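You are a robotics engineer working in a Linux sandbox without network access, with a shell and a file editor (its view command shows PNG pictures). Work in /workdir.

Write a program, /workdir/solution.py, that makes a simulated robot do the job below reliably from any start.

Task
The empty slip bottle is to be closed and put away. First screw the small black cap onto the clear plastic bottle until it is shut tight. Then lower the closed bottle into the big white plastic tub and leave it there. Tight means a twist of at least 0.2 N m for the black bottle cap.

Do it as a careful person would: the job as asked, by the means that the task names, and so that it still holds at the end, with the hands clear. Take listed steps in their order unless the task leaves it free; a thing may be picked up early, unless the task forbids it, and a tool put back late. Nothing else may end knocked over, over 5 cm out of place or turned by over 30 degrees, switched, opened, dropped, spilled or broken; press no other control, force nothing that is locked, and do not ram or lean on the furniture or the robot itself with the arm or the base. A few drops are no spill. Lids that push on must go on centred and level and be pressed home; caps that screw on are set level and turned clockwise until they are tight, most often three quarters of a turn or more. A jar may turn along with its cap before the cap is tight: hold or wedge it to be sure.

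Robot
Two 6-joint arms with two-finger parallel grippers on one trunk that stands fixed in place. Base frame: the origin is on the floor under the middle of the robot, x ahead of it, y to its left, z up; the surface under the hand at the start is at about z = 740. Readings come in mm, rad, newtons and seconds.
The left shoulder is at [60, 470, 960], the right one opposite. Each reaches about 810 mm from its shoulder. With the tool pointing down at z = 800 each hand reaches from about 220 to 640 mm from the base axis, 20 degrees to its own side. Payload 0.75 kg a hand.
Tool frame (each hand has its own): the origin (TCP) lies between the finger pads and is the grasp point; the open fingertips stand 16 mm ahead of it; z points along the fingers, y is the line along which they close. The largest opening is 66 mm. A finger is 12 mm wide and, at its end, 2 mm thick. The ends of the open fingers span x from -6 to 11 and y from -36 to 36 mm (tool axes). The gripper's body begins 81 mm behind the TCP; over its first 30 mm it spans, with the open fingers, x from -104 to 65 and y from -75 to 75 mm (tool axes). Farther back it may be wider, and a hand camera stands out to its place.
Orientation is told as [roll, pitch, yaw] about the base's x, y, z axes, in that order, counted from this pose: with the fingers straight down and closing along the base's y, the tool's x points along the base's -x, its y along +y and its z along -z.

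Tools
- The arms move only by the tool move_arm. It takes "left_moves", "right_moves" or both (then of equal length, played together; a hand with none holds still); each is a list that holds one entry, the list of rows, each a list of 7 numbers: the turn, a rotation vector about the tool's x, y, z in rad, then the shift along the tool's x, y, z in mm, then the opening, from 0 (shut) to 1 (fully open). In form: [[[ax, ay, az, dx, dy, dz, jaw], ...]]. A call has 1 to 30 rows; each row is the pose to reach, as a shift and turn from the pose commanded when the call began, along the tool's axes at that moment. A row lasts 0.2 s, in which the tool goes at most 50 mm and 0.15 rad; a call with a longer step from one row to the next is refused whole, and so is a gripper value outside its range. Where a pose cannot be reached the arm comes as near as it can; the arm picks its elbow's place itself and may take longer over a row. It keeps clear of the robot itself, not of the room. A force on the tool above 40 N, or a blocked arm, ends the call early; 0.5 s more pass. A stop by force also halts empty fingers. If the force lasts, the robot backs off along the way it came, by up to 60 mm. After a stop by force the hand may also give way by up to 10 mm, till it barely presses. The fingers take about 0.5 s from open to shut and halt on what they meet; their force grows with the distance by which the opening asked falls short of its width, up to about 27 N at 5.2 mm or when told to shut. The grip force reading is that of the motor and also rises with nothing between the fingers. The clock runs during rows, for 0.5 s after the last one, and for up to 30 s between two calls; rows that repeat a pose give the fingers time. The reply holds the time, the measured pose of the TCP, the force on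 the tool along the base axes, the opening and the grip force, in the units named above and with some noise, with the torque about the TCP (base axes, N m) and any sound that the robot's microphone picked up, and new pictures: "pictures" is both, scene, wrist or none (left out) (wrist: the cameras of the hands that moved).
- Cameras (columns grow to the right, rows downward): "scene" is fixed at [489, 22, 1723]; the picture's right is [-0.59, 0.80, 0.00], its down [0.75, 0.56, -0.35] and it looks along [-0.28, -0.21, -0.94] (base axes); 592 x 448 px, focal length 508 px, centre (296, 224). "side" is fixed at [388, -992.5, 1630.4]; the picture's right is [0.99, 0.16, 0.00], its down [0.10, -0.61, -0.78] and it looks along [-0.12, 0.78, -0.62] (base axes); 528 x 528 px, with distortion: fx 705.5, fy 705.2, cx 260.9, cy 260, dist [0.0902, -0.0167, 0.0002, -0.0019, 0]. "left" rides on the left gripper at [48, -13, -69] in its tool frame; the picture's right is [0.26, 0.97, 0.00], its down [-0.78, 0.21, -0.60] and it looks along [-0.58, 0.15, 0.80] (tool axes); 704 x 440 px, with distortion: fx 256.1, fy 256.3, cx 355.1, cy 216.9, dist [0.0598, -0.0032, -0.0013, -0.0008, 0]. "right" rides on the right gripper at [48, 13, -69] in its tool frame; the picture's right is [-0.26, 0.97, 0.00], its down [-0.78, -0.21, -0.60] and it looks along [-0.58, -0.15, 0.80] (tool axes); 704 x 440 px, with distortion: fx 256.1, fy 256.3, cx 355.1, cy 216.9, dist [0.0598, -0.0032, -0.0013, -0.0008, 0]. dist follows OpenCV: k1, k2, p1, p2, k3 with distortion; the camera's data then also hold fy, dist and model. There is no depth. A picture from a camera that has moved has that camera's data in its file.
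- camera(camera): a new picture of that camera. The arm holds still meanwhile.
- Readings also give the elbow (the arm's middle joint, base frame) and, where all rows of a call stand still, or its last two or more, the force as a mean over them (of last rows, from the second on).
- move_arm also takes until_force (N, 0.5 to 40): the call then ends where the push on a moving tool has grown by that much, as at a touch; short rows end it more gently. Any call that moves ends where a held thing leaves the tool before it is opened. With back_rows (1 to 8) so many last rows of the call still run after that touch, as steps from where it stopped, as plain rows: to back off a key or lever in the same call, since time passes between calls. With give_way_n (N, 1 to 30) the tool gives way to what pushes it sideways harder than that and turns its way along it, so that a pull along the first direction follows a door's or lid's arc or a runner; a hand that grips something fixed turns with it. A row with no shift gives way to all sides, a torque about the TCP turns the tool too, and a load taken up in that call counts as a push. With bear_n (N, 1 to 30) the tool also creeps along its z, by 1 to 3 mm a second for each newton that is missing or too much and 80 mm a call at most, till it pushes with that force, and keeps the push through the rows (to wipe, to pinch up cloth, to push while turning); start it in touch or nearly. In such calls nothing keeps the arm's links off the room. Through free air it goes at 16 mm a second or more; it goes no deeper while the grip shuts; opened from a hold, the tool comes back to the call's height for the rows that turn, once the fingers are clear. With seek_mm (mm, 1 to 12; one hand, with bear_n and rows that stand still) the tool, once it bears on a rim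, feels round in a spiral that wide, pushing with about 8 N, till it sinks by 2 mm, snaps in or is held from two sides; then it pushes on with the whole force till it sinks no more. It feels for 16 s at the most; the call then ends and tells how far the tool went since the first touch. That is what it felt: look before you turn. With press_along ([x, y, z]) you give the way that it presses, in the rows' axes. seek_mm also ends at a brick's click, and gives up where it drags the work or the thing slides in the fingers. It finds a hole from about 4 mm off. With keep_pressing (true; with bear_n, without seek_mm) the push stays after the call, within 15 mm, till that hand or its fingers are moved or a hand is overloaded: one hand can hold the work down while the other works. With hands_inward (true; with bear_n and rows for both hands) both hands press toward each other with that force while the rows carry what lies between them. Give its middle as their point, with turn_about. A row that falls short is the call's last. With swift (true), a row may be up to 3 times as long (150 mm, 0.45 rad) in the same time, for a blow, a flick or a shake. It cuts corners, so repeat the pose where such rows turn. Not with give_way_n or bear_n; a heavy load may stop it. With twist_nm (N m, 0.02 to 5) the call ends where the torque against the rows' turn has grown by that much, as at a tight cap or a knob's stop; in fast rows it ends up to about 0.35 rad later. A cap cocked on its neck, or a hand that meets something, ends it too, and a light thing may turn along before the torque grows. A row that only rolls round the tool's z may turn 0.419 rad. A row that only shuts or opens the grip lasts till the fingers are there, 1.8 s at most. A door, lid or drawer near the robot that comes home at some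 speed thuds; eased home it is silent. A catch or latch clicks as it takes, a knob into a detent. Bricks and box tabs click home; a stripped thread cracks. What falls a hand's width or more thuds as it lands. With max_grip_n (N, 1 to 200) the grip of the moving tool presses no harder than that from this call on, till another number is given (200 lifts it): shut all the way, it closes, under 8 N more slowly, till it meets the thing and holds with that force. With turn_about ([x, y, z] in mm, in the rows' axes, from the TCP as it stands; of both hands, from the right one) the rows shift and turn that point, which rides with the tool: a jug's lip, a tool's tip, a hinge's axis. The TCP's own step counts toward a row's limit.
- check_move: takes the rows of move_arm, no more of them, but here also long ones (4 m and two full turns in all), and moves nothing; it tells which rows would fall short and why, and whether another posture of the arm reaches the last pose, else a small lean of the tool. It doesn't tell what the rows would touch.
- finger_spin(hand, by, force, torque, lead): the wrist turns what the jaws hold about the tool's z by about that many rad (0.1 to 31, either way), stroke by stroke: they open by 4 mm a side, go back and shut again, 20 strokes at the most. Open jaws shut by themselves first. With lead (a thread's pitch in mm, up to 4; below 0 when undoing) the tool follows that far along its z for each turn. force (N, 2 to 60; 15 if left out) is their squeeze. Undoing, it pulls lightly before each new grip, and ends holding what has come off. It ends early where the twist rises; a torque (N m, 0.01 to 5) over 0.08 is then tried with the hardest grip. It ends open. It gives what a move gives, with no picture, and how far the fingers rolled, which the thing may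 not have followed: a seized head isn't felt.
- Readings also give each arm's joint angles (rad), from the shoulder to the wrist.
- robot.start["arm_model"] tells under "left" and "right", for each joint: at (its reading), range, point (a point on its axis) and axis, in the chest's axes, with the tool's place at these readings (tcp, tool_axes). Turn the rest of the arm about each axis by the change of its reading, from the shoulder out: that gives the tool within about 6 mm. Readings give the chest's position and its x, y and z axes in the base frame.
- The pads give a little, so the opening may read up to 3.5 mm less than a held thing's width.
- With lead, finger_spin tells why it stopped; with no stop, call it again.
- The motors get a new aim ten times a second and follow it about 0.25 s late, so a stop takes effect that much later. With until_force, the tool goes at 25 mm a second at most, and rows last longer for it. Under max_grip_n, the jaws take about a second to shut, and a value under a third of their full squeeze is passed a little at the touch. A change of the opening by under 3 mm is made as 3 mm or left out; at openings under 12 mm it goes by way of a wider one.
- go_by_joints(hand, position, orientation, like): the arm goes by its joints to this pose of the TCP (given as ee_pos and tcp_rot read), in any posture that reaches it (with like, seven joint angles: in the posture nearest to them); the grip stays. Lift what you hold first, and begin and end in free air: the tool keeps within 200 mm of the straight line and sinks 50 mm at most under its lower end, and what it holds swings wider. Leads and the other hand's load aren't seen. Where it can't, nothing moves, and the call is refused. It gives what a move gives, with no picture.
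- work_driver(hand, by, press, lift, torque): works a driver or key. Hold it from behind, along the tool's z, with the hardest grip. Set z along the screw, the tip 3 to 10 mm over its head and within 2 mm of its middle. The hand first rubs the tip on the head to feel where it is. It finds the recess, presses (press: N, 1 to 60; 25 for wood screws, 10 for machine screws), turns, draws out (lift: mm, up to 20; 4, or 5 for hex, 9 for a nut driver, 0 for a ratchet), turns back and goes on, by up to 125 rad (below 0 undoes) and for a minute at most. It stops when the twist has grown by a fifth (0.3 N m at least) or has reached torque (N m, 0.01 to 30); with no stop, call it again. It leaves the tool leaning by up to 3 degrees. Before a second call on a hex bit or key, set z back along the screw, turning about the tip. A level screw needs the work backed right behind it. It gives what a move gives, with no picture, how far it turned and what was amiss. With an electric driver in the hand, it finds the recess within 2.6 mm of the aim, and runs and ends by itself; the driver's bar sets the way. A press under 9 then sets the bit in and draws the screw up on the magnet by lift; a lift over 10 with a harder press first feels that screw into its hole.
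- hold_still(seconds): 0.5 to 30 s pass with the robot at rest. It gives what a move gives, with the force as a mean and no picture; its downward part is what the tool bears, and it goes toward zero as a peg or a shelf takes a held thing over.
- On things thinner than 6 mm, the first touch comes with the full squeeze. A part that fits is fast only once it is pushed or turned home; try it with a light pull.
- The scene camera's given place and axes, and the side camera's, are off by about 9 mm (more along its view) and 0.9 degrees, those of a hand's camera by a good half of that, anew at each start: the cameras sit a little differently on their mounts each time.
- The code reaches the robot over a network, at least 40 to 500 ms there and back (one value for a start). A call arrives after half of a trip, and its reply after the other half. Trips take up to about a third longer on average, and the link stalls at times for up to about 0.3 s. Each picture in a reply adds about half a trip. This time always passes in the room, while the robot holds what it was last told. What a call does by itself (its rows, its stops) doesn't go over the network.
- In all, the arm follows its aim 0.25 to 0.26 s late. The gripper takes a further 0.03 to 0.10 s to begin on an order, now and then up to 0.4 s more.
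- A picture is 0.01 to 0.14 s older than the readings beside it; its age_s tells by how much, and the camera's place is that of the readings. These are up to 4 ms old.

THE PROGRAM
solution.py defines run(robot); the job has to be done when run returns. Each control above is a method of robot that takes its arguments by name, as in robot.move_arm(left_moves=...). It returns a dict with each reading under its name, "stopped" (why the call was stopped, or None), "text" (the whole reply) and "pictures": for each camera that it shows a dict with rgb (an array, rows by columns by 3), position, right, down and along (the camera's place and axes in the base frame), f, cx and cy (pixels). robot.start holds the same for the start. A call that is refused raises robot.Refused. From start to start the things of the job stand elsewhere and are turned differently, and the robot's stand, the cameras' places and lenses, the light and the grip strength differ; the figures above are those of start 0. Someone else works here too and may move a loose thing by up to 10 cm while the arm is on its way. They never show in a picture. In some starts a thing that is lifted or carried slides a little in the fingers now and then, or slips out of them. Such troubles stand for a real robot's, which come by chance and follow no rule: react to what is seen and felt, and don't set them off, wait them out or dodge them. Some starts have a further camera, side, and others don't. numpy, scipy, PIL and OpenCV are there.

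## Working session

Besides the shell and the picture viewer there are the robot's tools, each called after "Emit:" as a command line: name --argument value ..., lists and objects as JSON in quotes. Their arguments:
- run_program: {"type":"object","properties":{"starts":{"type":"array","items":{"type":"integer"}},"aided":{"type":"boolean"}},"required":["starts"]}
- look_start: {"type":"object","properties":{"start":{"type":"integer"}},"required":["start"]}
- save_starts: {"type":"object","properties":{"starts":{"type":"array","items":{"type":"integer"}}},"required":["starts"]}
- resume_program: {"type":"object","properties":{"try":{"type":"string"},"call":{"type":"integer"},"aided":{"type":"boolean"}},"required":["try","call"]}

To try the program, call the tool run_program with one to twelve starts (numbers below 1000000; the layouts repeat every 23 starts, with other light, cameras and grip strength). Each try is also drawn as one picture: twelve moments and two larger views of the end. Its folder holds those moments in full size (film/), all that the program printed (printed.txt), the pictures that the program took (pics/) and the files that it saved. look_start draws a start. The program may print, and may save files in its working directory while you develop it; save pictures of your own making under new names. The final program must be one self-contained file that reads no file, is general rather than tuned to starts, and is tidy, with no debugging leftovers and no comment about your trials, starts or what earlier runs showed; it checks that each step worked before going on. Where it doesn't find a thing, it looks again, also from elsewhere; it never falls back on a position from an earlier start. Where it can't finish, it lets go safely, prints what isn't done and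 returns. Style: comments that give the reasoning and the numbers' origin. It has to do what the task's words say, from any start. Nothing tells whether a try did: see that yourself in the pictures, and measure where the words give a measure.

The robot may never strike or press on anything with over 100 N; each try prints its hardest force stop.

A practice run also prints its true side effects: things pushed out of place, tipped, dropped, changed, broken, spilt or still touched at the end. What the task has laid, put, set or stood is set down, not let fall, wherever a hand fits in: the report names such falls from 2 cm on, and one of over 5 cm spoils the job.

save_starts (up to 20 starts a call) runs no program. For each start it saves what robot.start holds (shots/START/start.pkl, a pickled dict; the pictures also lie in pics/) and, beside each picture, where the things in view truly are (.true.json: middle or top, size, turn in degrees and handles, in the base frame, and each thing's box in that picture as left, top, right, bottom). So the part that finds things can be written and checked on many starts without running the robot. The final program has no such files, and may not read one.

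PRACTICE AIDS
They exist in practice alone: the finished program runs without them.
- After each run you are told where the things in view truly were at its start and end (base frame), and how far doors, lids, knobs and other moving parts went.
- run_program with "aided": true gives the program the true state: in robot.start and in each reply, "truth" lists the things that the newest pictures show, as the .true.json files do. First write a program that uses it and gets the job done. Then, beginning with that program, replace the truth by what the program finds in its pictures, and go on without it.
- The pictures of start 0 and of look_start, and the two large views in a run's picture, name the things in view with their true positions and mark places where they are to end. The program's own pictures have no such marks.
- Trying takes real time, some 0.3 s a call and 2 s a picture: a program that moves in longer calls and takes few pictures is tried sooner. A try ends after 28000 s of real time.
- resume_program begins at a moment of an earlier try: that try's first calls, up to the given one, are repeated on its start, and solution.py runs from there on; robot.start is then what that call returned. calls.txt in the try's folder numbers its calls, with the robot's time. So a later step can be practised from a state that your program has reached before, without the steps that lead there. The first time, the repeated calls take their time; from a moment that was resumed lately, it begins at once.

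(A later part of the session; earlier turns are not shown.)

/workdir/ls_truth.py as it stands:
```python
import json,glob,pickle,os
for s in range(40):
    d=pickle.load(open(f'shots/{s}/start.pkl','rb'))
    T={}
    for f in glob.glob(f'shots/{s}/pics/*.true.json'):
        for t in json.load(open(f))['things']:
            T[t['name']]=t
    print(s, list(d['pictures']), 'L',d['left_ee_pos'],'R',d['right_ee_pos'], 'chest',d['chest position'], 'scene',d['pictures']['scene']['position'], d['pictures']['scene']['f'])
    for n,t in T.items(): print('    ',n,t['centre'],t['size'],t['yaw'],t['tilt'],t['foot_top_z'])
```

View /workdir/v/scene_a.png

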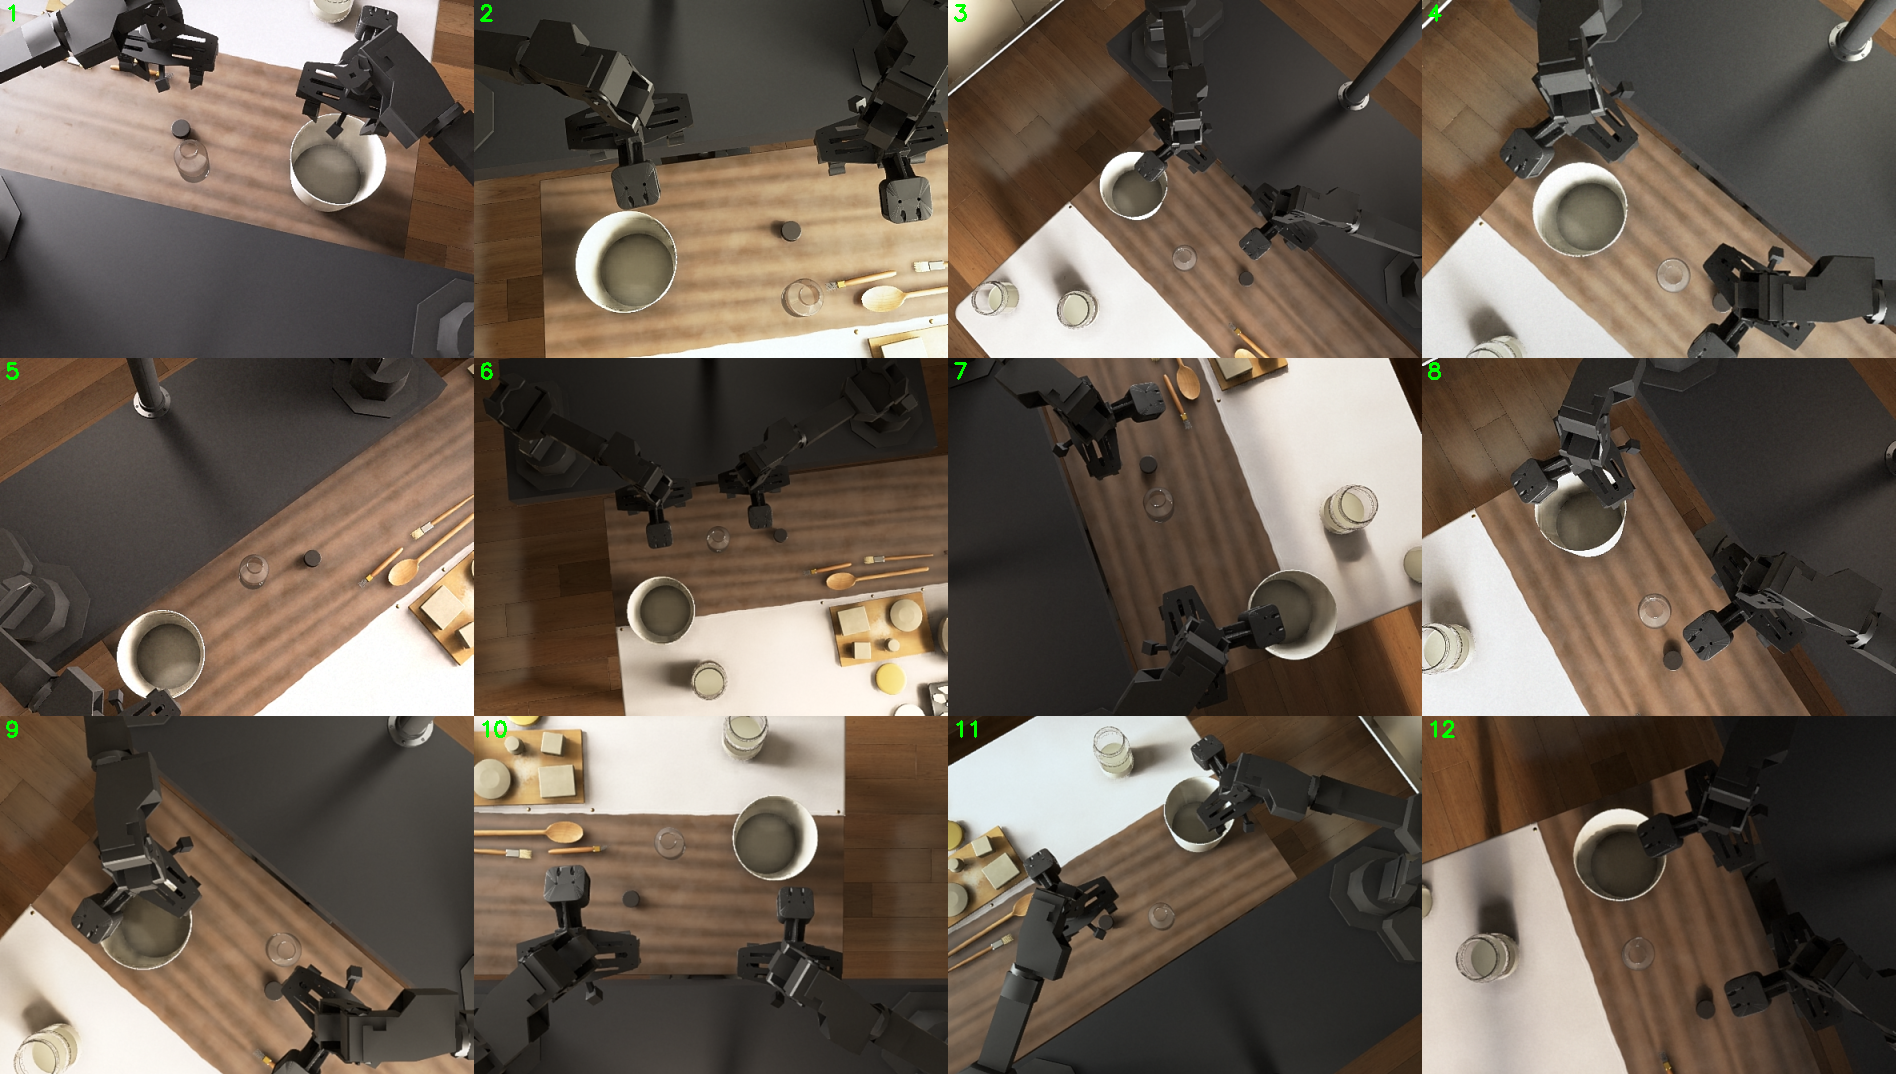

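View /workdir/v/left_a.png

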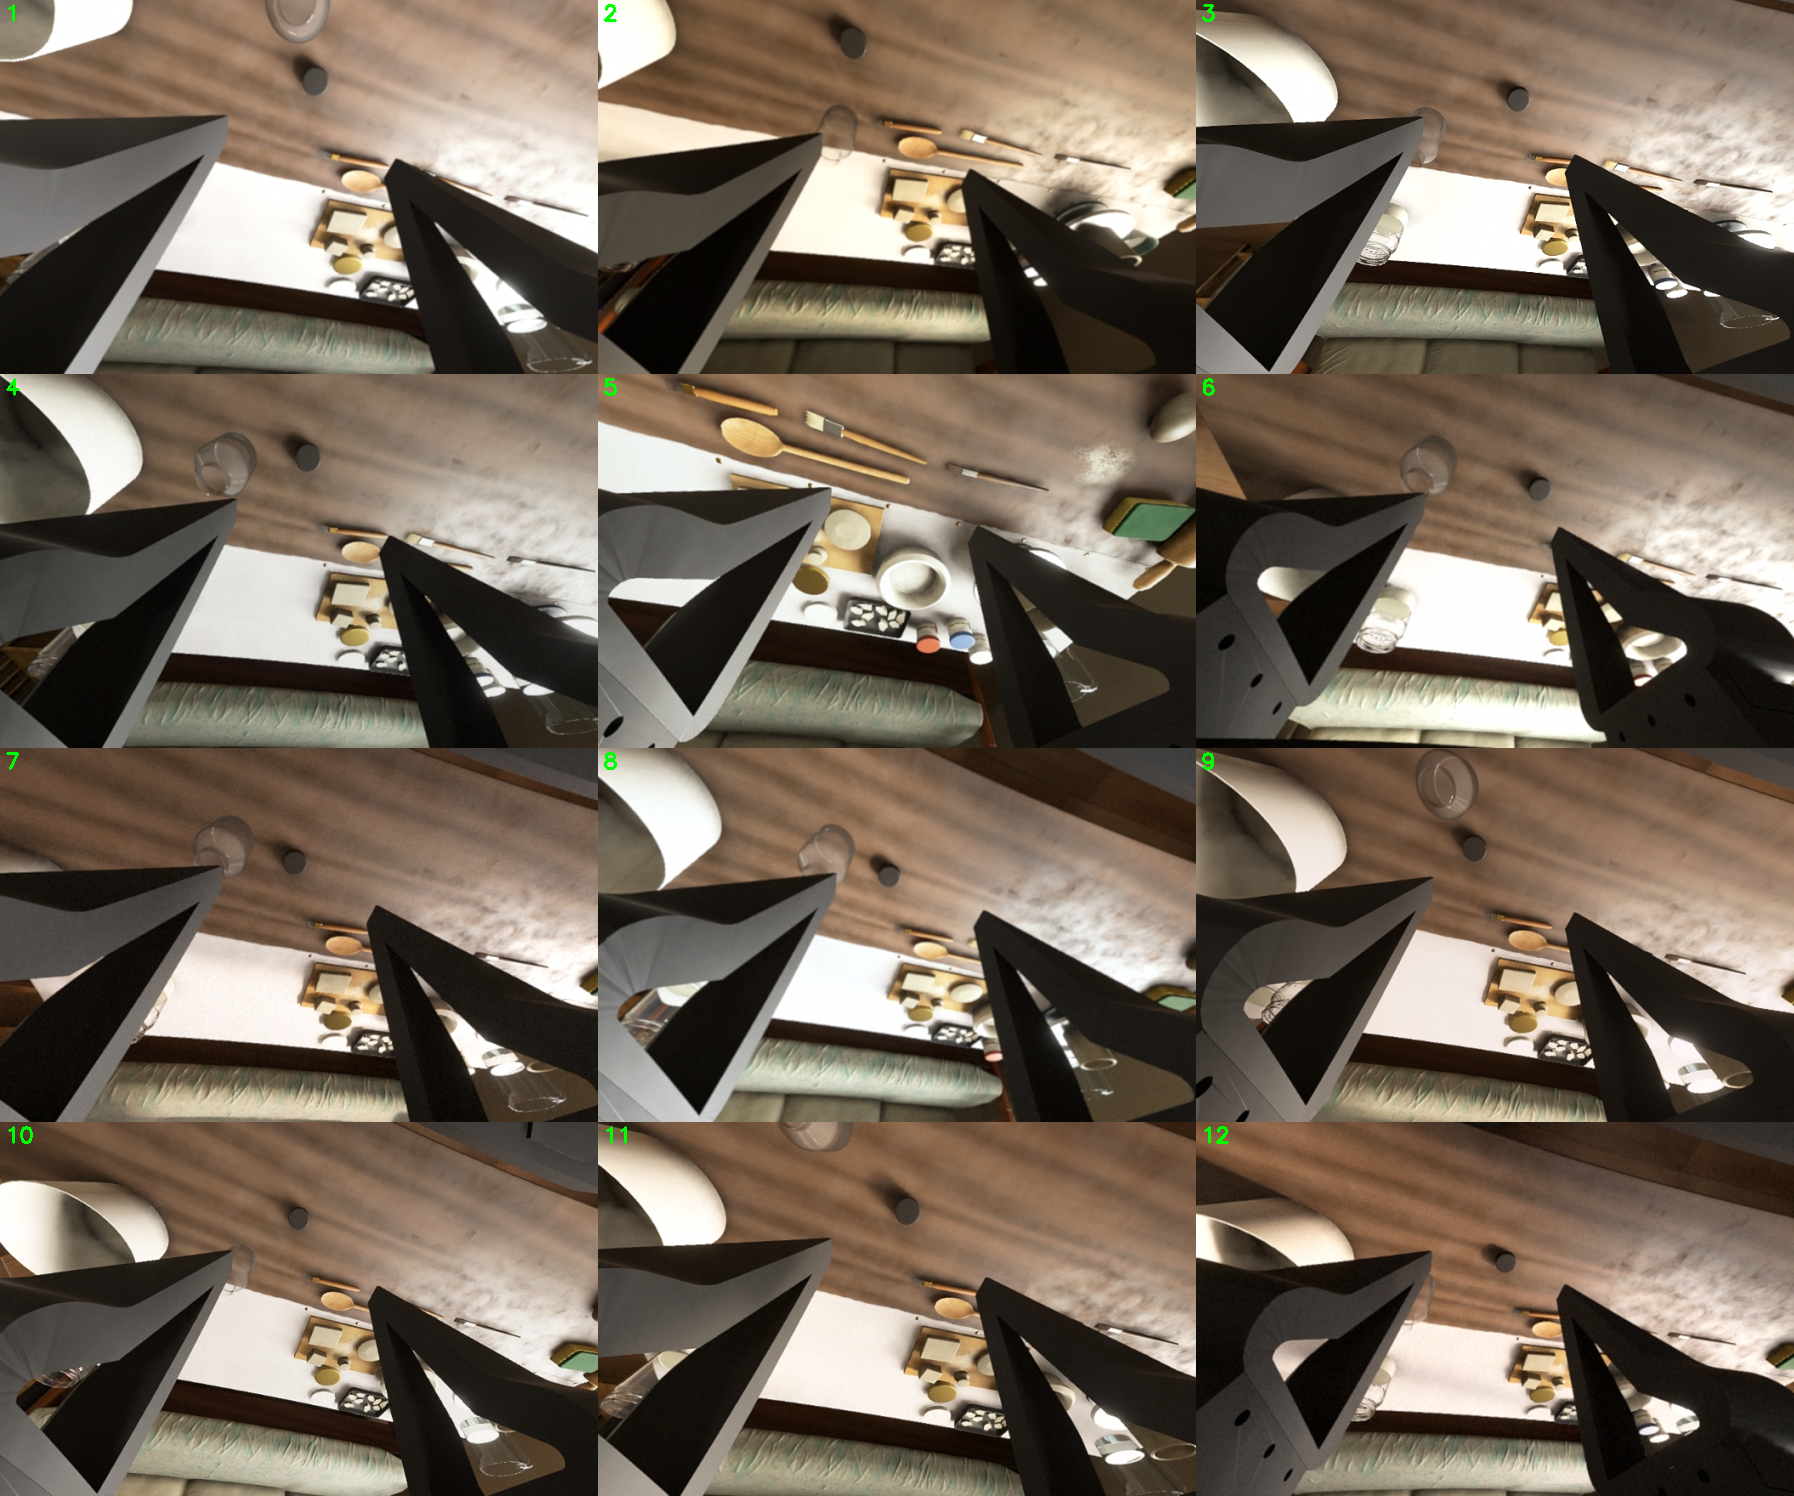

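```bash
cd /workdir; cat > crop.py <<'E'
import sys,pickle,cv2,numpy as np,json
ims=[]
for s in range(0,24):
    d=pickle.load(open(f'shots/{s}/start.pkl','rb'))
    cam='side'
    T=[t for t in json.load(open(f'shots/{s}/pics/000_{cam}.true.json'))['things'] if t['name']=='slip bottle']
    if not T: continue
    b=T[0]['box']; cx=(b[0]+b[2])//2; cy=(b[1]+b[3])//2
    im=d['pictures'][cam]['rgb'][:,:,::-1]
    im=cv2.copyMakeBorder(im,60,60,60,60,0)
    c=im[cy+60-50:cy+60+50,cx+60-40:cx+60+40]
    c=cv2.resize(c,None,fx=3,fy=3,interpolation=cv2.INTER_CUBIC); cv2.putText(c,str(s),(5,20),0,0.7,(0,255,0),2)
    ims.append(c)
ims=ims[:21]
M=np.vstack([np.hstack(ims[i:i+7]) for i in range(0,21,7)])
cv2.imwrite('v/side_b.png',M)
E
python3 crop.py; python3 ls_truth.py | grep -E "bottle|tub" | awk '{printf "%s %s %s %s %s|", $1,$2,$3,$4,$5; if ($3=="cap") print ""}' | head -50
```

```text
slip bottle [438.0, 55.0, 804.0]|reclaim tub [302.0, -250.0, 805.0]|black bottle cap [360.0, 140.0,|
slip bottle [284.0, 92.0, 804.0]|reclaim tub [326.0, -181.0, 805.0]|black bottle cap [360.0, 140.0,|
slip bottle [494.0, 180.0, 804.0]|reclaim tub [394.0, -125.0, 805.0]|black bottle cap [360.0, 190.0,|
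slip bottle [443.0, -17.0, 804.0]|reclaim tub [407.0, -242.0, 805.0]|black bottle cap [360.0, 140.0,|
slip bottle [384.0, 29.0, 804.0]|reclaim tub [405.0, -182.0, 805.0]|black bottle cap [360.0, 140.0,|
slip bottle [258.0, -48.0, 804.0]|reclaim tub [291.0, -311.0, 805.0]|slip bottle [354.0, -43.0, 804.0]|reclaim tub [531.0, -218.0, 805.0]|black bottle cap [360.0, 140.0,|
slip bottle [350.0, -14.0, 804.0]|reclaim tub [523.0, -326.0, 805.0]|black bottle cap [360.0, 90.0,|
slip bottle [391.0, -11.0, 804.0]|reclaim tub [410.0, -251.0, 805.0]|black bottle cap [410.0, 90.0,|
slip bottle [285.0, 96.0, 804.0]|reclaim tub [414.0, -137.0, 805.0]|black bottle cap [360.0, 140.0,|
slip bottle [484.0, 96.0, 804.0]|reclaim tub [491.0, -126.0, 805.0]|black bottle cap [360.0, 190.0,|
slip bottle [288.0, 7.0, 804.0]|reclaim tub [453.0, -212.0, 805.0]|black bottle cap [360.0, 140.0,|
slip bottle [498.0, -19.0, 804.0]|reclaim tub [463.0, -208.0, 805.0]|black bottle cap [410.0, 140.0,|
slip bottle [400.0, 170.0, 804.0]|reclaim tub [276.0, -25.0, 805.0]|black bottle cap [310.0, 190.0,|
slip bottle [266.0, 109.0, 804.0]|reclaim tub [419.0, -183.0, 805.0]|black bottle cap [310.0, 190.0,|
slip bottle [414.0, -69.0, 804.0]|reclaim tub [362.0, -314.0, 805.0]|black bottle cap [410.0, 90.0,|
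slip bottle [352.0, -24.0, 804.0]|reclaim tub [524.0, -160.0, 805.0]|black bottle cap [360.0, 140.0,|
slip bottle [425.0, -44.0, 804.0]|reclaim tub [486.0, -288.0, 805.0]|black bottle cap [310.0, 90.0,|
slip bottle [304.0, 11.0, 804.0]|reclaim tub [320.0, -218.0, 805.0]|black bottle cap [360.0, 140.0,|
slip bottle [494.0, 100.0, 804.0]|reclaim tub [303.0, -110.0, 805.0]|black bottle cap [360.0, 190.0,|
slip bottle [321.0, 29.0, 804.0]|reclaim tub [370.0, -149.0, 805.0]|black bottle cap [360.0, 140.0,|
slip bottle [440.0, 135.0, 804.0]|reclaim tub [448.0, -145.0, 805.0]|black bottle cap [310.0, 190.0,|
slip bottle [265.0, 40.0, 804.0]|reclaim tub [444.0, -191.0, 805.0]|black bottle cap [360.0, 140.0,|
slip bottle [438.0, 55.0, 804.0]|reclaim tub [302.0, -250.0, 805.0]|black bottle cap [360.0, 140.0,|
slip bottle [284.0, 92.0, 804.0]|reclaim tub [326.0, -181.0, 805.0]|black bottle cap [360.0, 140.0,|
slip bottle [494.0, 180.0, 804.0]|reclaim tub [394.0, -125.0, 805.0]|black bottle cap [360.0, 190.0,|
slip bottle [443.0, -17.0, 804.0]|reclaim tub [407.0, -242.0, 805.0]|black bottle cap [360.0, 140.0,|
slip bottle [384.0, 29.0, 804.0]|reclaim tub [405.0, -182.0, 805.0]|black bottle cap [360.0, 140.0,|
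slip bottle [258.0, -48.0, 804.0]|reclaim tub [291.0, -311.0, 805.0]|slip bottle [354.0, -43.0, 804.0]|reclaim tub [531.0, -218.0, 805.0]|black bottle cap [360.0, 140.0,|
slip bottle [350.0, -14.0, 804.0]|reclaim tub [522.0, -326.0, 805.0]|black bottle cap [360.0, 90.0,|
slip bottle [391.0, -11.0, 804.0]|reclaim tub [410.0, -251.0, 805.0]|black bottle cap [410.0, 90.0,|
slip bottle [285.0, 96.0, 804.0]|reclaim tub [414.0, -137.0, 805.0]|black bottle cap [360.0, 140.0,|
slip bottle [484.0, 96.0, 804.0]|reclaim tub [491.0, -126.0, 805.0]|black bottle cap [360.0, 190.0,|
slip bottle [288.0, 7.0, 804.0]|reclaim tub [453.0, -212.0, 805.0]|black bottle cap [360.0, 140.0,|
slip bottle [498.0, -19.0, 804.0]|reclaim tub [463.0, -208.0, 805.0]|black bottle cap [410.0, 140.0,|
slip bottle [400.0, 170.0, 804.0]|reclaim tub [276.0, -25.0, 805.0]|black bottle cap [310.0, 190.0,|
slip bottle [266.0, 109.0, 804.0]|reclaim tub [419.0, -183.0, 805.0]|black bottle cap [310.0, 190.0,|
slip bottle [414.0, -69.0, 804.0]|reclaim tub [362.0, -314.0, 805.0]|black bottle cap [410.0, 90.0,|
slip bottle [352.0, -24.0, 804.0]|reclaim tub [524.0, -160.0, 805.0]|black bottle cap [360.0, 140.0,|
```

View /workdir/v/side_b.png

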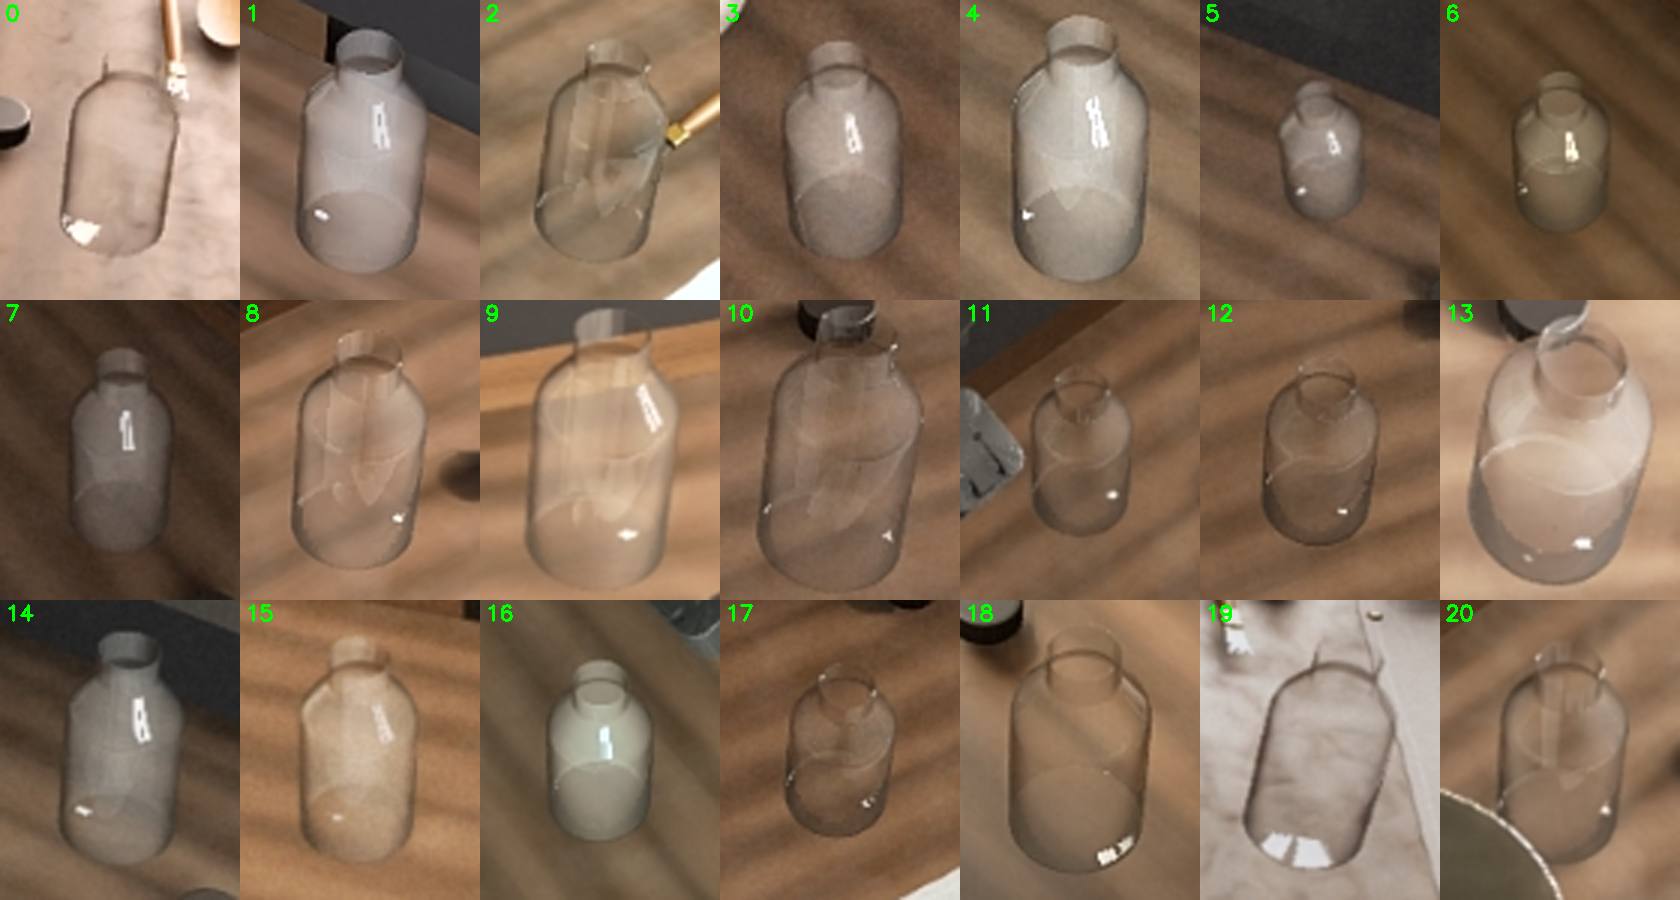

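```bash
cd /workdir; cat > lib0.py <<'E'
import numpy as np, pickle, json
from scipy.spatial.transform import Rotation as Rot
R0=np.diag([-1.,1,-1])
def rpy2R(r): return Rot.from_euler('xyz',r).as_matrix()@R0
def R2rpy(R): return Rot.from_matrix(R@R0).as_euler('xyz')
def Rz(a): return Rot.from_euler('z',a).as_matrix()
def Ry(a): return Rot.from_euler('y',a).as_matrix()
def Rx(a): return Rot.from_euler('x',a).as_matrix()
def rv(R): return Rot.from_matrix(R).as_rotvec()
class B:
    def __init__(s,robot):
        s.r=robot; s.last=robot.start; s.jaw={h:robot.start[h+'_gripper_width']/66 for h in('left','right')}; s.n=0; s.log=[]
    def pose(s,h): return np.array(s.last[h+'_ee_pos']), rpy2R(s.last[h+'_tcp_rot'])
    def rec(s,tag,rep,show=True):
        if 'left_ee_pos' in rep: s.last=rep
        s.log.append((tag,rep))
        if show:
            for h in ('left','right'):
                if show is True or show==h:
                    print(f"{tag} t={rep.get('clock')} {h[0]} p={rep.get(h+'_ee_pos')} r={rep.get(h+'_tcp_rot')} F={rep.get(h+'_ft_force')} T={rep.get(h+'_torque')} w={rep.get(h+'_gripper_width')} g={rep.get(h+'_grip_force')} stop={rep.get('stopped')}")
        return rep
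    def rows(s,h,p,R,jaw=None,step=40,astep=0.12,hold=0):
        p0,Ra=s.pose(h)
        d=Ra.T@(np.array(p)-p0); a=rv(Ra.T@R)
        n=int(max(1,np.ceil(np.linalg.norm(d)/step),np.ceil(np.linalg.norm(a)/astep)))
        if jaw is not None: s.jaw[h]=jaw
        return [[*map(float,a*min(k,n)/n),*map(float,d*min(k,n)/n),float(s.jaw[h])] for k in range(1,n+1+hold)]
    def go(s,h,p,R,jaw=None,step=40,astep=0.12,hold=0,tag='go',pictures='none',**kw):
        rows=s.rows(h,p,R,jaw,step,astep,hold)
        assert len(rows)<=30,len(rows)
        return s.rec(tag,s.r.move_arm(**{h+'_moves':[rows]},pictures=pictures,**kw),h)
    def go2(s,h,p,R,it=2,**kw):
        for i in range(it): rep=s.go(h,p,R,**kw)
        return rep
    def grip(s,h,jaw,n=1,**kw):
        s.jaw[h]=jaw
        return s.rec('grip',s.r.move_arm(**{h+'_moves':[[[0,0,0,0,0,0,jaw]]*n]},pictures='none',**kw),h)
    def cam(s,c,tag=''):
        rep=s.r.camera(camera=c); s.rec('cam '+c+' '+tag,rep,False); return rep
    def save(s,name='log.pkl'):
        pickle.dump((s.r.start,s.log),open(name,'wb'))
def thing(rep,name):
    for t in rep.get('truth',[]):
        if t['name']==name: return t
E
cat > solution.py <<'E'
import sys; sys.path.insert(0,'/workdir')
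from lib0 import *
def run(robot):
    b=B(robot)
    print(robot.start.keys()); print(robot.start['truth'])
    print([m for m in dir(robot) if not m.startswith('_')])
    bot=np.array(thing(robot.start,'slip bottle')['centre']); cap=np.array(thing(robot.start,'black bottle cap')['centre'])
    rep=b.go('left',[cap[0],cap[1],950],R0,pictures='wrist')
    print(rep.keys()); print(rep['text'])
    b.go('left',[cap[0],cap[1],950],R0); b.go('left',[cap[0],cap[1],950],R0)
    rep=b.cam('left'); print(rep.keys()); print(rep['text'])
    b.go2('left',[bot[0],bot[1],950],R0); b.cam('left')
    b.go2('left',[bot[0],bot[1],905],R0); b.cam('left'); b.cam('side'); b.cam('scene')
    b.go2('left',[bot[0]-90,bot[1],905],R0); b.cam('left')
    b.go2('left',[cap[0],cap[1]+20,905],R0); b.cam('left')
    b.go2('left',[cap[0],cap[1],800],R0); b.cam('left')
    b.grip('left',0.62); b.cam('left')
    b.grip('left',0.3); b.cam('left')
    b.grip('left',0.0); b.cam('left')
    b.grip('left',1.0); b.cam('left')
    print(robot.check_move(left_moves=[[[0,0,0,0,0,-100,1],[0,0,0,-900,0,-100,1]]]))
    b.save()
E
```

```text
(no output)
```

Emit:
run_program --starts '[0]' --aided true

```text
start 0: the program ran to its end; ended at 21 s after 30 calls; force stops 0; side effects: none; picture: runs/003_start0/film.png
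truly, at the start (base frame, mm): slip bottle middle [438.0, 55.0, 804.0], turned 14.0 degrees; reclaim tub middle [302.0, -250.0, 805.0], turned -82.0 degrees; black bottle cap middle [360.0, 140.0, 747.0], turned -90.0 degrees; wire scoring tool middle [473.0, 259.0, 746.0], turned -86.0 degrees
truly, at the end (base frame, mm): slip bottle middle [506.0, 47.0, 804.0], turned 13.0 degrees; reclaim tub middle [302.0, -250.0, 805.0], turned -82.0 degrees; black bottle cap middle [360.0, 140.0, 747.0], turned -90.0 degrees; wire scoring tool middle [473.0, 259.0, 746.0], turned -86.0 degrees; wooden spoon middle [512.0, 400.0, 747.0], turned -89.0 degrees; large clay slab middle [628.0, 305.0, 756.0], turned -85.0 degrees; slip brush middle [468.0, 470.0, 746.0], turned -93.0 degrees; small clay block middle [711.0, 312.0, 761.0], turned -98.0 degrees; plywood work board middle [662.0, 385.0, 744.0], turned -88.0 degrees; clay lid middle [632.0, 455.0, 756.0], turned -90.0 degrees; clay knob middle [708.0, 400.0, 762.0], turned -90.0 degrees; slip jar middle [729.0, -117.0, 806.0], turned -92.0 degrees
.9 g=0.0 stop=None
grip t=17.8 l p=[358.9, 140.9, 797.2] r=[0.007, 0.005, -0.002] F=[-3.9, 6.9, 3.3] T=[0.24, 0.14, -0.07] w=20.1 g=0.1 stop=None
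grip t=19.1 l p=[358.9, 140.7, 797.2] r=[0.005, 0.005, 0.0] F=[-4.6, 6.0, 3.5] T=[0.23, 0.13, -0.07] w=0.0 g=21.8 stop=None
grip t=20.5 l p=[358.9, 140.4, 797.2] r=[0.005, 0.005, 0.0] F=[-5.9, 6.5, 4.1] T=[0.26, 0.1, -0.06] w=65.7 g=0.0 stop=None
{'stopped': None, 'text': 'left hand would fall short: row 2 (row 2: the arm is stretched; short by 711.0 mm and 0.0 rad; no clear posture reaches the last pose from here)', 'left hand would fall short': 'row 2 (row 2: the arm is stretched; short by 711.0 mm and 0.0 rad; no clear posture reaches the last pose from here)', 'truth': [{'name': 'slip bottle', 'centre': [506.0, 47.0, 804.0], 'size': [66.0, 66.0, 130.0], 'yaw': 13.0, 'tilt': 0, 'foot_top_z': [739.0, 869.0]}, {'name': 'reclaim tub', 'centre': [302.0, -250.0, 805.0], 'size': [176.0, 172.0, 130.0], 'yaw': -82.0, 'tilt': 0, 'foot_top_z': [739.0, 870.0]}, {'name': 'black bottle cap', 'centre': [360.0, 140.0, 747.0], 'size': [40.0, 40.0, 16.0], 'yaw': -90.0, 'tilt': 0, 'foot_top_z': [739.0, 755.0]}, {'name': 'wire scoring tool', 'centre': [473.0, 259.0, 746.0], 'size': [142.0, 14.0, 12.0], 'yaw': -86.0, 'tilt': 9, 'foot_top_z': [738.0, 753.0]}, {'name': 'wooden spoon', 'centre': [512.0, 400.0, 747.0], 'size': [299.0, 48.0, 16.0], 'yaw': -89.0, 'tilt': 0, 'foot_top_z': [739.0, 755.0], 'handles': [[511.0, 459.0, 746.0]]}, {'name': 'large clay slab', 'centre': [628.0, 305.0, 756.0], 'size': [80.0, 70.0, 14.0], 'yaw': -85.0, 'tilt': 0, 'foot_top_z': [749.0, 763.0]}, {'name': 'slip brush', 'centre': [468.0, 470.0, 746.0], 'size': [200.0, 18.0, 12.0], 'yaw': -93.0, 'tilt': 2, 'foot_top_z': [737.0, 755.0]}, {'name': 'small clay block', 'centre': [711.0, 312.0, 761.0], 'size': [46.0, 46.0, 24.0], 'yaw': -98.0, 'tilt': 0, 'foot_top_z': [749.0, 773.0]}, {'name': 'plywood work board',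 'centre': [662.0, 385.0, 744.0], 'size': [270.0, 170.0, 9.0], 'yaw': -88.0, 'tilt': 0, 'foot_top_z': [740.0, 749.0]}, {'name': 'clay lid', 'centre': [632.0, 455.0, 756.0], 'size': [92.0, 92.0, 15.0], 'yaw': -90.0, 'tilt': 0, 'foot_top_z': [749.0, 764.0]}, {'name': 'clay knob', 'centre': [708.0, 400.0, 762.0], 'size': [40.0, 40.0, 27.0], 'yaw': -90.0, 'tilt': 0, 'foot_top_z': [749.0, 776.0]}, {'name': 'slip jar', 'centre': [729.0, -117.0, 806.0], 'size': [96.0, 96.0, 132.0], 'yaw': -92.0, 'tilt': 0, 'foot_top_z': [740.0, 872.0]}], 'pictures': {}}
```

```bash
cd /workdir; ls runs runs/003_start0 runs/003_start0/*; cat runs/003_start0/calls.txt | cut -c1-200; cut -c1-330 runs/003_start0/printed.txt | head -120
```

```text
runs/003_start0/calls.txt
runs/003_start0/film.png
runs/003_start0/log.pkl
runs/003_start0/printed.txt
runs/003_start0/solution.py

runs:
003_start0

runs/003_start0:
calls.txt
film
film.png
log.pkl
pics
printed.txt
solution.py

runs/003_start0/film:
00_0s.png
01_0s.png
02_6s.png
03_6s.png
04_9s.png
05_9s.png
06_14s.png
07_14s.png
08_21s.png
09_21s.png
10_21s.png
11_21s.png

runs/003_start0/pics:
000_left.json
000_left.png
000_right.json
000_right.png
000_scene.json
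000_scene.png
000_side.json
000_side.png
001_left.json
001_left.png
004_left.json
004_left.png
008_left.json
008_left.png
011_left.json
011_left.png
012_side.json
012_side.png
013_scene.json
013_scene.png
016_left.json
016_left.png
019_left.json
019_left.png
023_left.json
023_left.png
025_left.json
025_left.png
027_left.json
027_left.png
029_left.json
029_left.png
032_left.json
032_left.png
1 1.7 s move_arm
2 2.6 s move_arm
3 3.5 s move_arm
4 3.6 s camera
5 4.9 s move_arm
6 5.7 s move_arm
7 5.9 s camera
8 7.0 s move_arm
9 8.0 s move_arm
10 8.2 s camera
11 8.4 s camera
12 8.6 s camera
13 9.9 s move_arm
14 10.7 s move_arm
15 10.8 s camera
16 12.1 s move_arm
17 13.0 s move_arm
18 13.1 s camera
19 14.5 s move_arm
20 15.4 s move_arm
21 15.5 s camera
22 16.6 s move_arm
23 16.7 s camera
24 17.8 s move_arm
25 17.9 s camera
26 19.1 s move_arm
27 19.2 s camera
28 20.5 s move_arm
29 20.6 s camera
30 20.9 s check_move
dict_keys(['stopped', 'text', 'clock', 'left_ee_pos', 'left_tcp_rot', 'left_ft_force', 'left_torque', 'left_gripper_width', 'left_grip_force', 'left_joint angles', 'left_elbow', 'right_ee_pos', 'right_tcp_rot', 'right_ft_force', 'right_torque', 'right_gripper_width', 'right_grip_force', 'right_joint angles', 'right_elbow', 'ches
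[{'name': 'slip bottle', 'centre': [438.0, 55.0, 804.0], 'size': [66.0, 66.0, 130.0], 'yaw': 14.0, 'tilt': 0, 'foot_top_z': [739.0, 869.0]}, {'name': 'reclaim tub', 'centre': [302.0, -250.0, 805.0], 'size': [176.0, 172.0, 130.0], 'yaw': -82.0, 'tilt': 0, 'foot_top_z': [739.0, 870.0]}, {'name': 'black bottle cap', 'centre': [360.
['Refused', 'start']
go t=1.7 l p=[361.8, 139.4, 949.9] r=[-0.002, -0.002, 0.002] F=[5.5, -7.2, 4.7] T=[0.32, 0.16, 0.01] w=66.0 g=0.1 stop=None
dict_keys(['stopped', 'text', 'clock', 'left_ee_pos', 'left_tcp_rot', 'left_ft_force', 'left_torque', 'left_gripper_width', 'left_grip_force', 'left_joint angles', 'left_elbow', 'right_ee_pos', 'right_tcp_rot', 'right_ft_force', 'right_torque', 'right_gripper_width', 'right_grip_force', 'right_joint angles', 'right_elbow', "left
clock: 1.7
left_ee_pos: [361.8, 139.4, 949.9]
left_tcp_rot: [-0.002, -0.002, 0.002]
left_ft_force: [5.5, -7.2, 4.7]
left_torque: [0.32, 0.16, 0.01]
left_gripper_width: 66.0
left_grip_force: 0.1
left_joint angles: [0.831, 0.342, 0.0, 1.475, 0.0, 1.323, 0.833]
left_elbow: [166.0, 354.0, 1222.9]
right_ee_pos: [306.1, -177.7, 1119.2]
right_tcp_rot: [-0.005, 0.009, 0.002]
right_ft_force: [-2.1, -2.4, -2.8]
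right_torque: [0.09, -0.16, -0.04]
right_gripper_width: 66.0
right_grip_force: 0.0
right_joint angles: [0.869, 0.11, 0.0, 1.236, 0.003, 1.806, 0.869]
right_elbow: [119.0, -400.0, 1251.9]
left joints allow a turn about the tool's z of: [3.84, -2.094]
chest position: [-0.1, 0.2, 959.8]
chest axes: [[1.0, 0.0, 0.0], [0.0, 1.0, 0.0], [0.0, 0.0, 1.0]]
go t=2.6 l p=[361.1, 140.6, 947.7] r=[0.002, 0.002, 0.002] F=[8.3, -9.4, 4.0] T=[0.24, 0.06, -0.05] w=66.0 g=0.1 stop=None
go t=3.5 l p=[360.6, 140.5, 947.5] r=[0.002, 0.002, 0.0] F=[8.2, -8.2, 0.1] T=[-0.19, -0.27, -0.06] w=66.0 g=0.1 stop=None
dict_keys(['stopped', 'text', 'taken', 'truth', 'pictures'])
taken
go t=4.9 l p=[433.4, 55.8, 957.8] r=[-0.003, -0.002, 0.002] F=[-18.5, 20.9, -6.6] T=[-0.09, -0.17, -0.02] w=66.0 g=0.1 stop=None
go t=5.7 l p=[435.1, 53.2, 949.8] r=[0.0, 0.001, -0.005] F=[-20.5, 22.5, -6.2] T=[0.35, 0.17, -0.01] w=66.0 g=0.0 stop=None
go t=7.0 l p=[440.1, 51.6, 908.1] r=[-0.009, -0.005, -0.003] F=[4.5, -5.8, 5.3] T=[0.26, 0.14, -0.07] w=66.0 g=0.2 stop=None
go t=8.0 l p=[438.5, 56.7, 895.5] r=[0.007, 0.009, 0.0] F=[11.6, -13.3, 4.5] T=[0.31, 0.16, -0.03] w=66.0 g=0.0 stop=None
go t=9.9 l p=[353.0, 54.5, 893.6] r=[0.025, 0.016, 0.002] F=[14.5, -19.5, -0.8] T=[0.17, 0.25, 0.03] w=66.0 g=0.1 stop=None
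go t=10.7 l p=[346.9, 56.8, 906.3] r=[0.0, -0.001, 0.004] F=[14.4, -19.9, -0.2] T=[0.22, 0.3, -0.03] w=66.0 g=0.0 stop=None
go t=12.1 l p=[358.7, 156.6, 908.6] r=[-0.01, -0.005, -0.001] F=[12.5, -13.0, -1.0] T=[0.26, 0.14, 0.02] w=66.0 g=0.0 stop=None
go t=13.0 l p=[359.1, 161.1, 907.3] r=[-0.008, -0.004, 0.0] F=[11.8, -12.8, 0.3] T=[0.2, 0.3, 0.11] w=66.0 g=0.2 stop=None
go t=14.5 l p=[360.6, 141.3, 810.3] r=[-0.018, -0.016, 0.002] F=[-2.2, 3.2, 4.2] T=[0.16, 0.25, -0.01] w=66.0 g=0.0 stop=None
go t=15.4 l p=[358.8, 141.6, 797.6] r=[0.002, 0.0, 0.0] F=[-10.0, 12.5, 2.2] T=[-0.21, -0.25, -0.03] w=66.0 g=0.1 stop=None
grip t=16.6 l p=[359.0, 141.1, 797.2] r=[0.007, 0.005, -0.002] F=[-10.2, 12.2, 2.3] T=[-0.25, -0.27, -0.09] w=40.9 g=0.0 stop=None
grip t=17.8 l p=[358.9, 140.9, 797.2] r=[0.007, 0.005, -0.002] F=[-3.9, 6.9, 3.3] T=[0.24, 0.14, -0.07] w=20.1 g=0.1 stop=None
grip t=19.1 l p=[358.9, 140.7, 797.2] r=[0.005, 0.005, 0.0] F=[-4.6, 6.0, 3.5] T=[0.23, 0.13, -0.07] w=0.0 g=21.8 stop=None
grip t=20.5 l p=[358.9, 140.4, 797.2] r=[0.005, 0.005, 0.0] F=[-5.9, 6.5, 4.1] T=[0.26, 0.1, -0.06] w=65.7 g=0.0 stop=None
{'stopped': None, 'text': 'left hand would fall short: row 2 (row 2: the arm is stretched; short by 711.0 mm and 0.0 rad; no clear posture reaches the last pose from here)', 'left hand would fall short': 'row 2 (row 2: the arm is stretched; short by 711.0 mm and 0.0 rad; no clear posture reaches the last pose from here)', 'truth
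```

View /workdir/runs/003_start0/film.png

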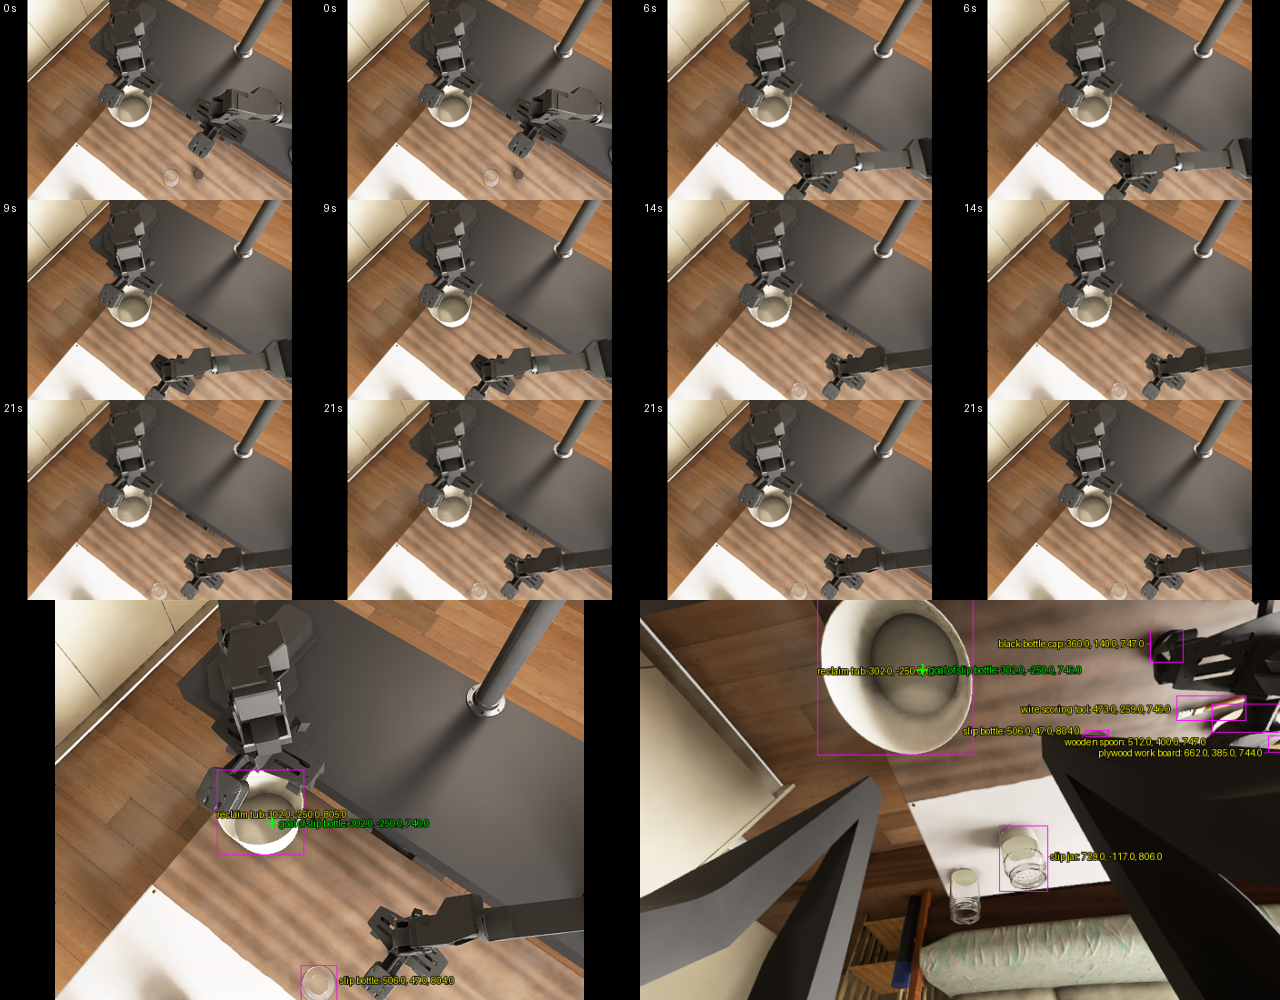

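```bash
cd /workdir; cat > tile.py <<'E'
import sys,cv2,numpy as np,os
out=sys.argv[1]; cols=int(sys.argv[2]); sc=float(sys.argv[3]); ims=[]
for f in sys.argv[4:]:
    im=cv2.imread(f); im=cv2.resize(im,None,fx=sc,fy=sc,interpolation=cv2.INTER_AREA if sc<1 else cv2.INTER_CUBIC)
    cv2.putText(im,os.path.basename(f)[:-4],(5,20),0,0.6,(0,255,0),2); ims.append(im)
H=max(i.shape[0] for i in ims);W=max(i.shape[1] for i in ims)
rows=(len(ims)+cols-1)//cols
M=np.zeros((rows*H,cols*W,3),np.uint8)
for k,i in enumerate(ims): M[k//cols*H:k//cols*H+i.shape[0],k%cols*W:k%cols*W+i.shape[1]]=i
cv2.imwrite(out,M)
E
python3 - <<'E'
import pickle
st,log=pickle.load(open('runs/003_start0/log.pkl','rb'))
for tag,r in log[:14]:
    print(tag,r.get('clock'),r.get('left_ee_pos'),[t['centre'] for t in r.get('truth',[]) if t['name']=='slip bottle'])
E
cd runs/003_start0/pics; python3 /workdir/tile.py /workdir/v/t.png 3 0.9 004_left.png 008_left.png 011_left.png 016_left.png 019_left.png 023_left.png 025_left.png 027_left.png 029_left.png
```

```text
go 1.7 [361.8, 139.4, 949.9] [[438.0, 55.0, 804.0]]
go 2.6 [361.1, 140.6, 947.7] [[438.0, 55.0, 804.0]]
go 3.5 [360.6, 140.5, 947.5] [[438.0, 55.0, 804.0]]
cam left  None None [[438.0, 55.0, 804.0]]
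go 4.9 [433.4, 55.8, 957.8] [[438.0, 55.0, 804.0]]
go 5.7 [435.1, 53.2, 949.8] [[438.0, 55.0, 804.0]]
cam left  None None [[438.0, 55.0, 804.0]]
go 7.0 [440.1, 51.6, 908.1] [[483.0, 49.0, 804.0]]
go 8.0 [438.5, 56.7, 895.5] [[506.0, 47.0, 804.0]]
cam left  None None [[506.0, 47.0, 804.0]]
cam side  None None [[506.0, 47.0, 804.0]]
cam scene  None None [[506.0, 47.0, 804.0]]
go 9.9 [353.0, 54.5, 893.6] [[506.0, 47.0, 804.0]]
go 10.7 [346.9, 56.8, 906.3] [[506.0, 47.0, 804.0]]
```

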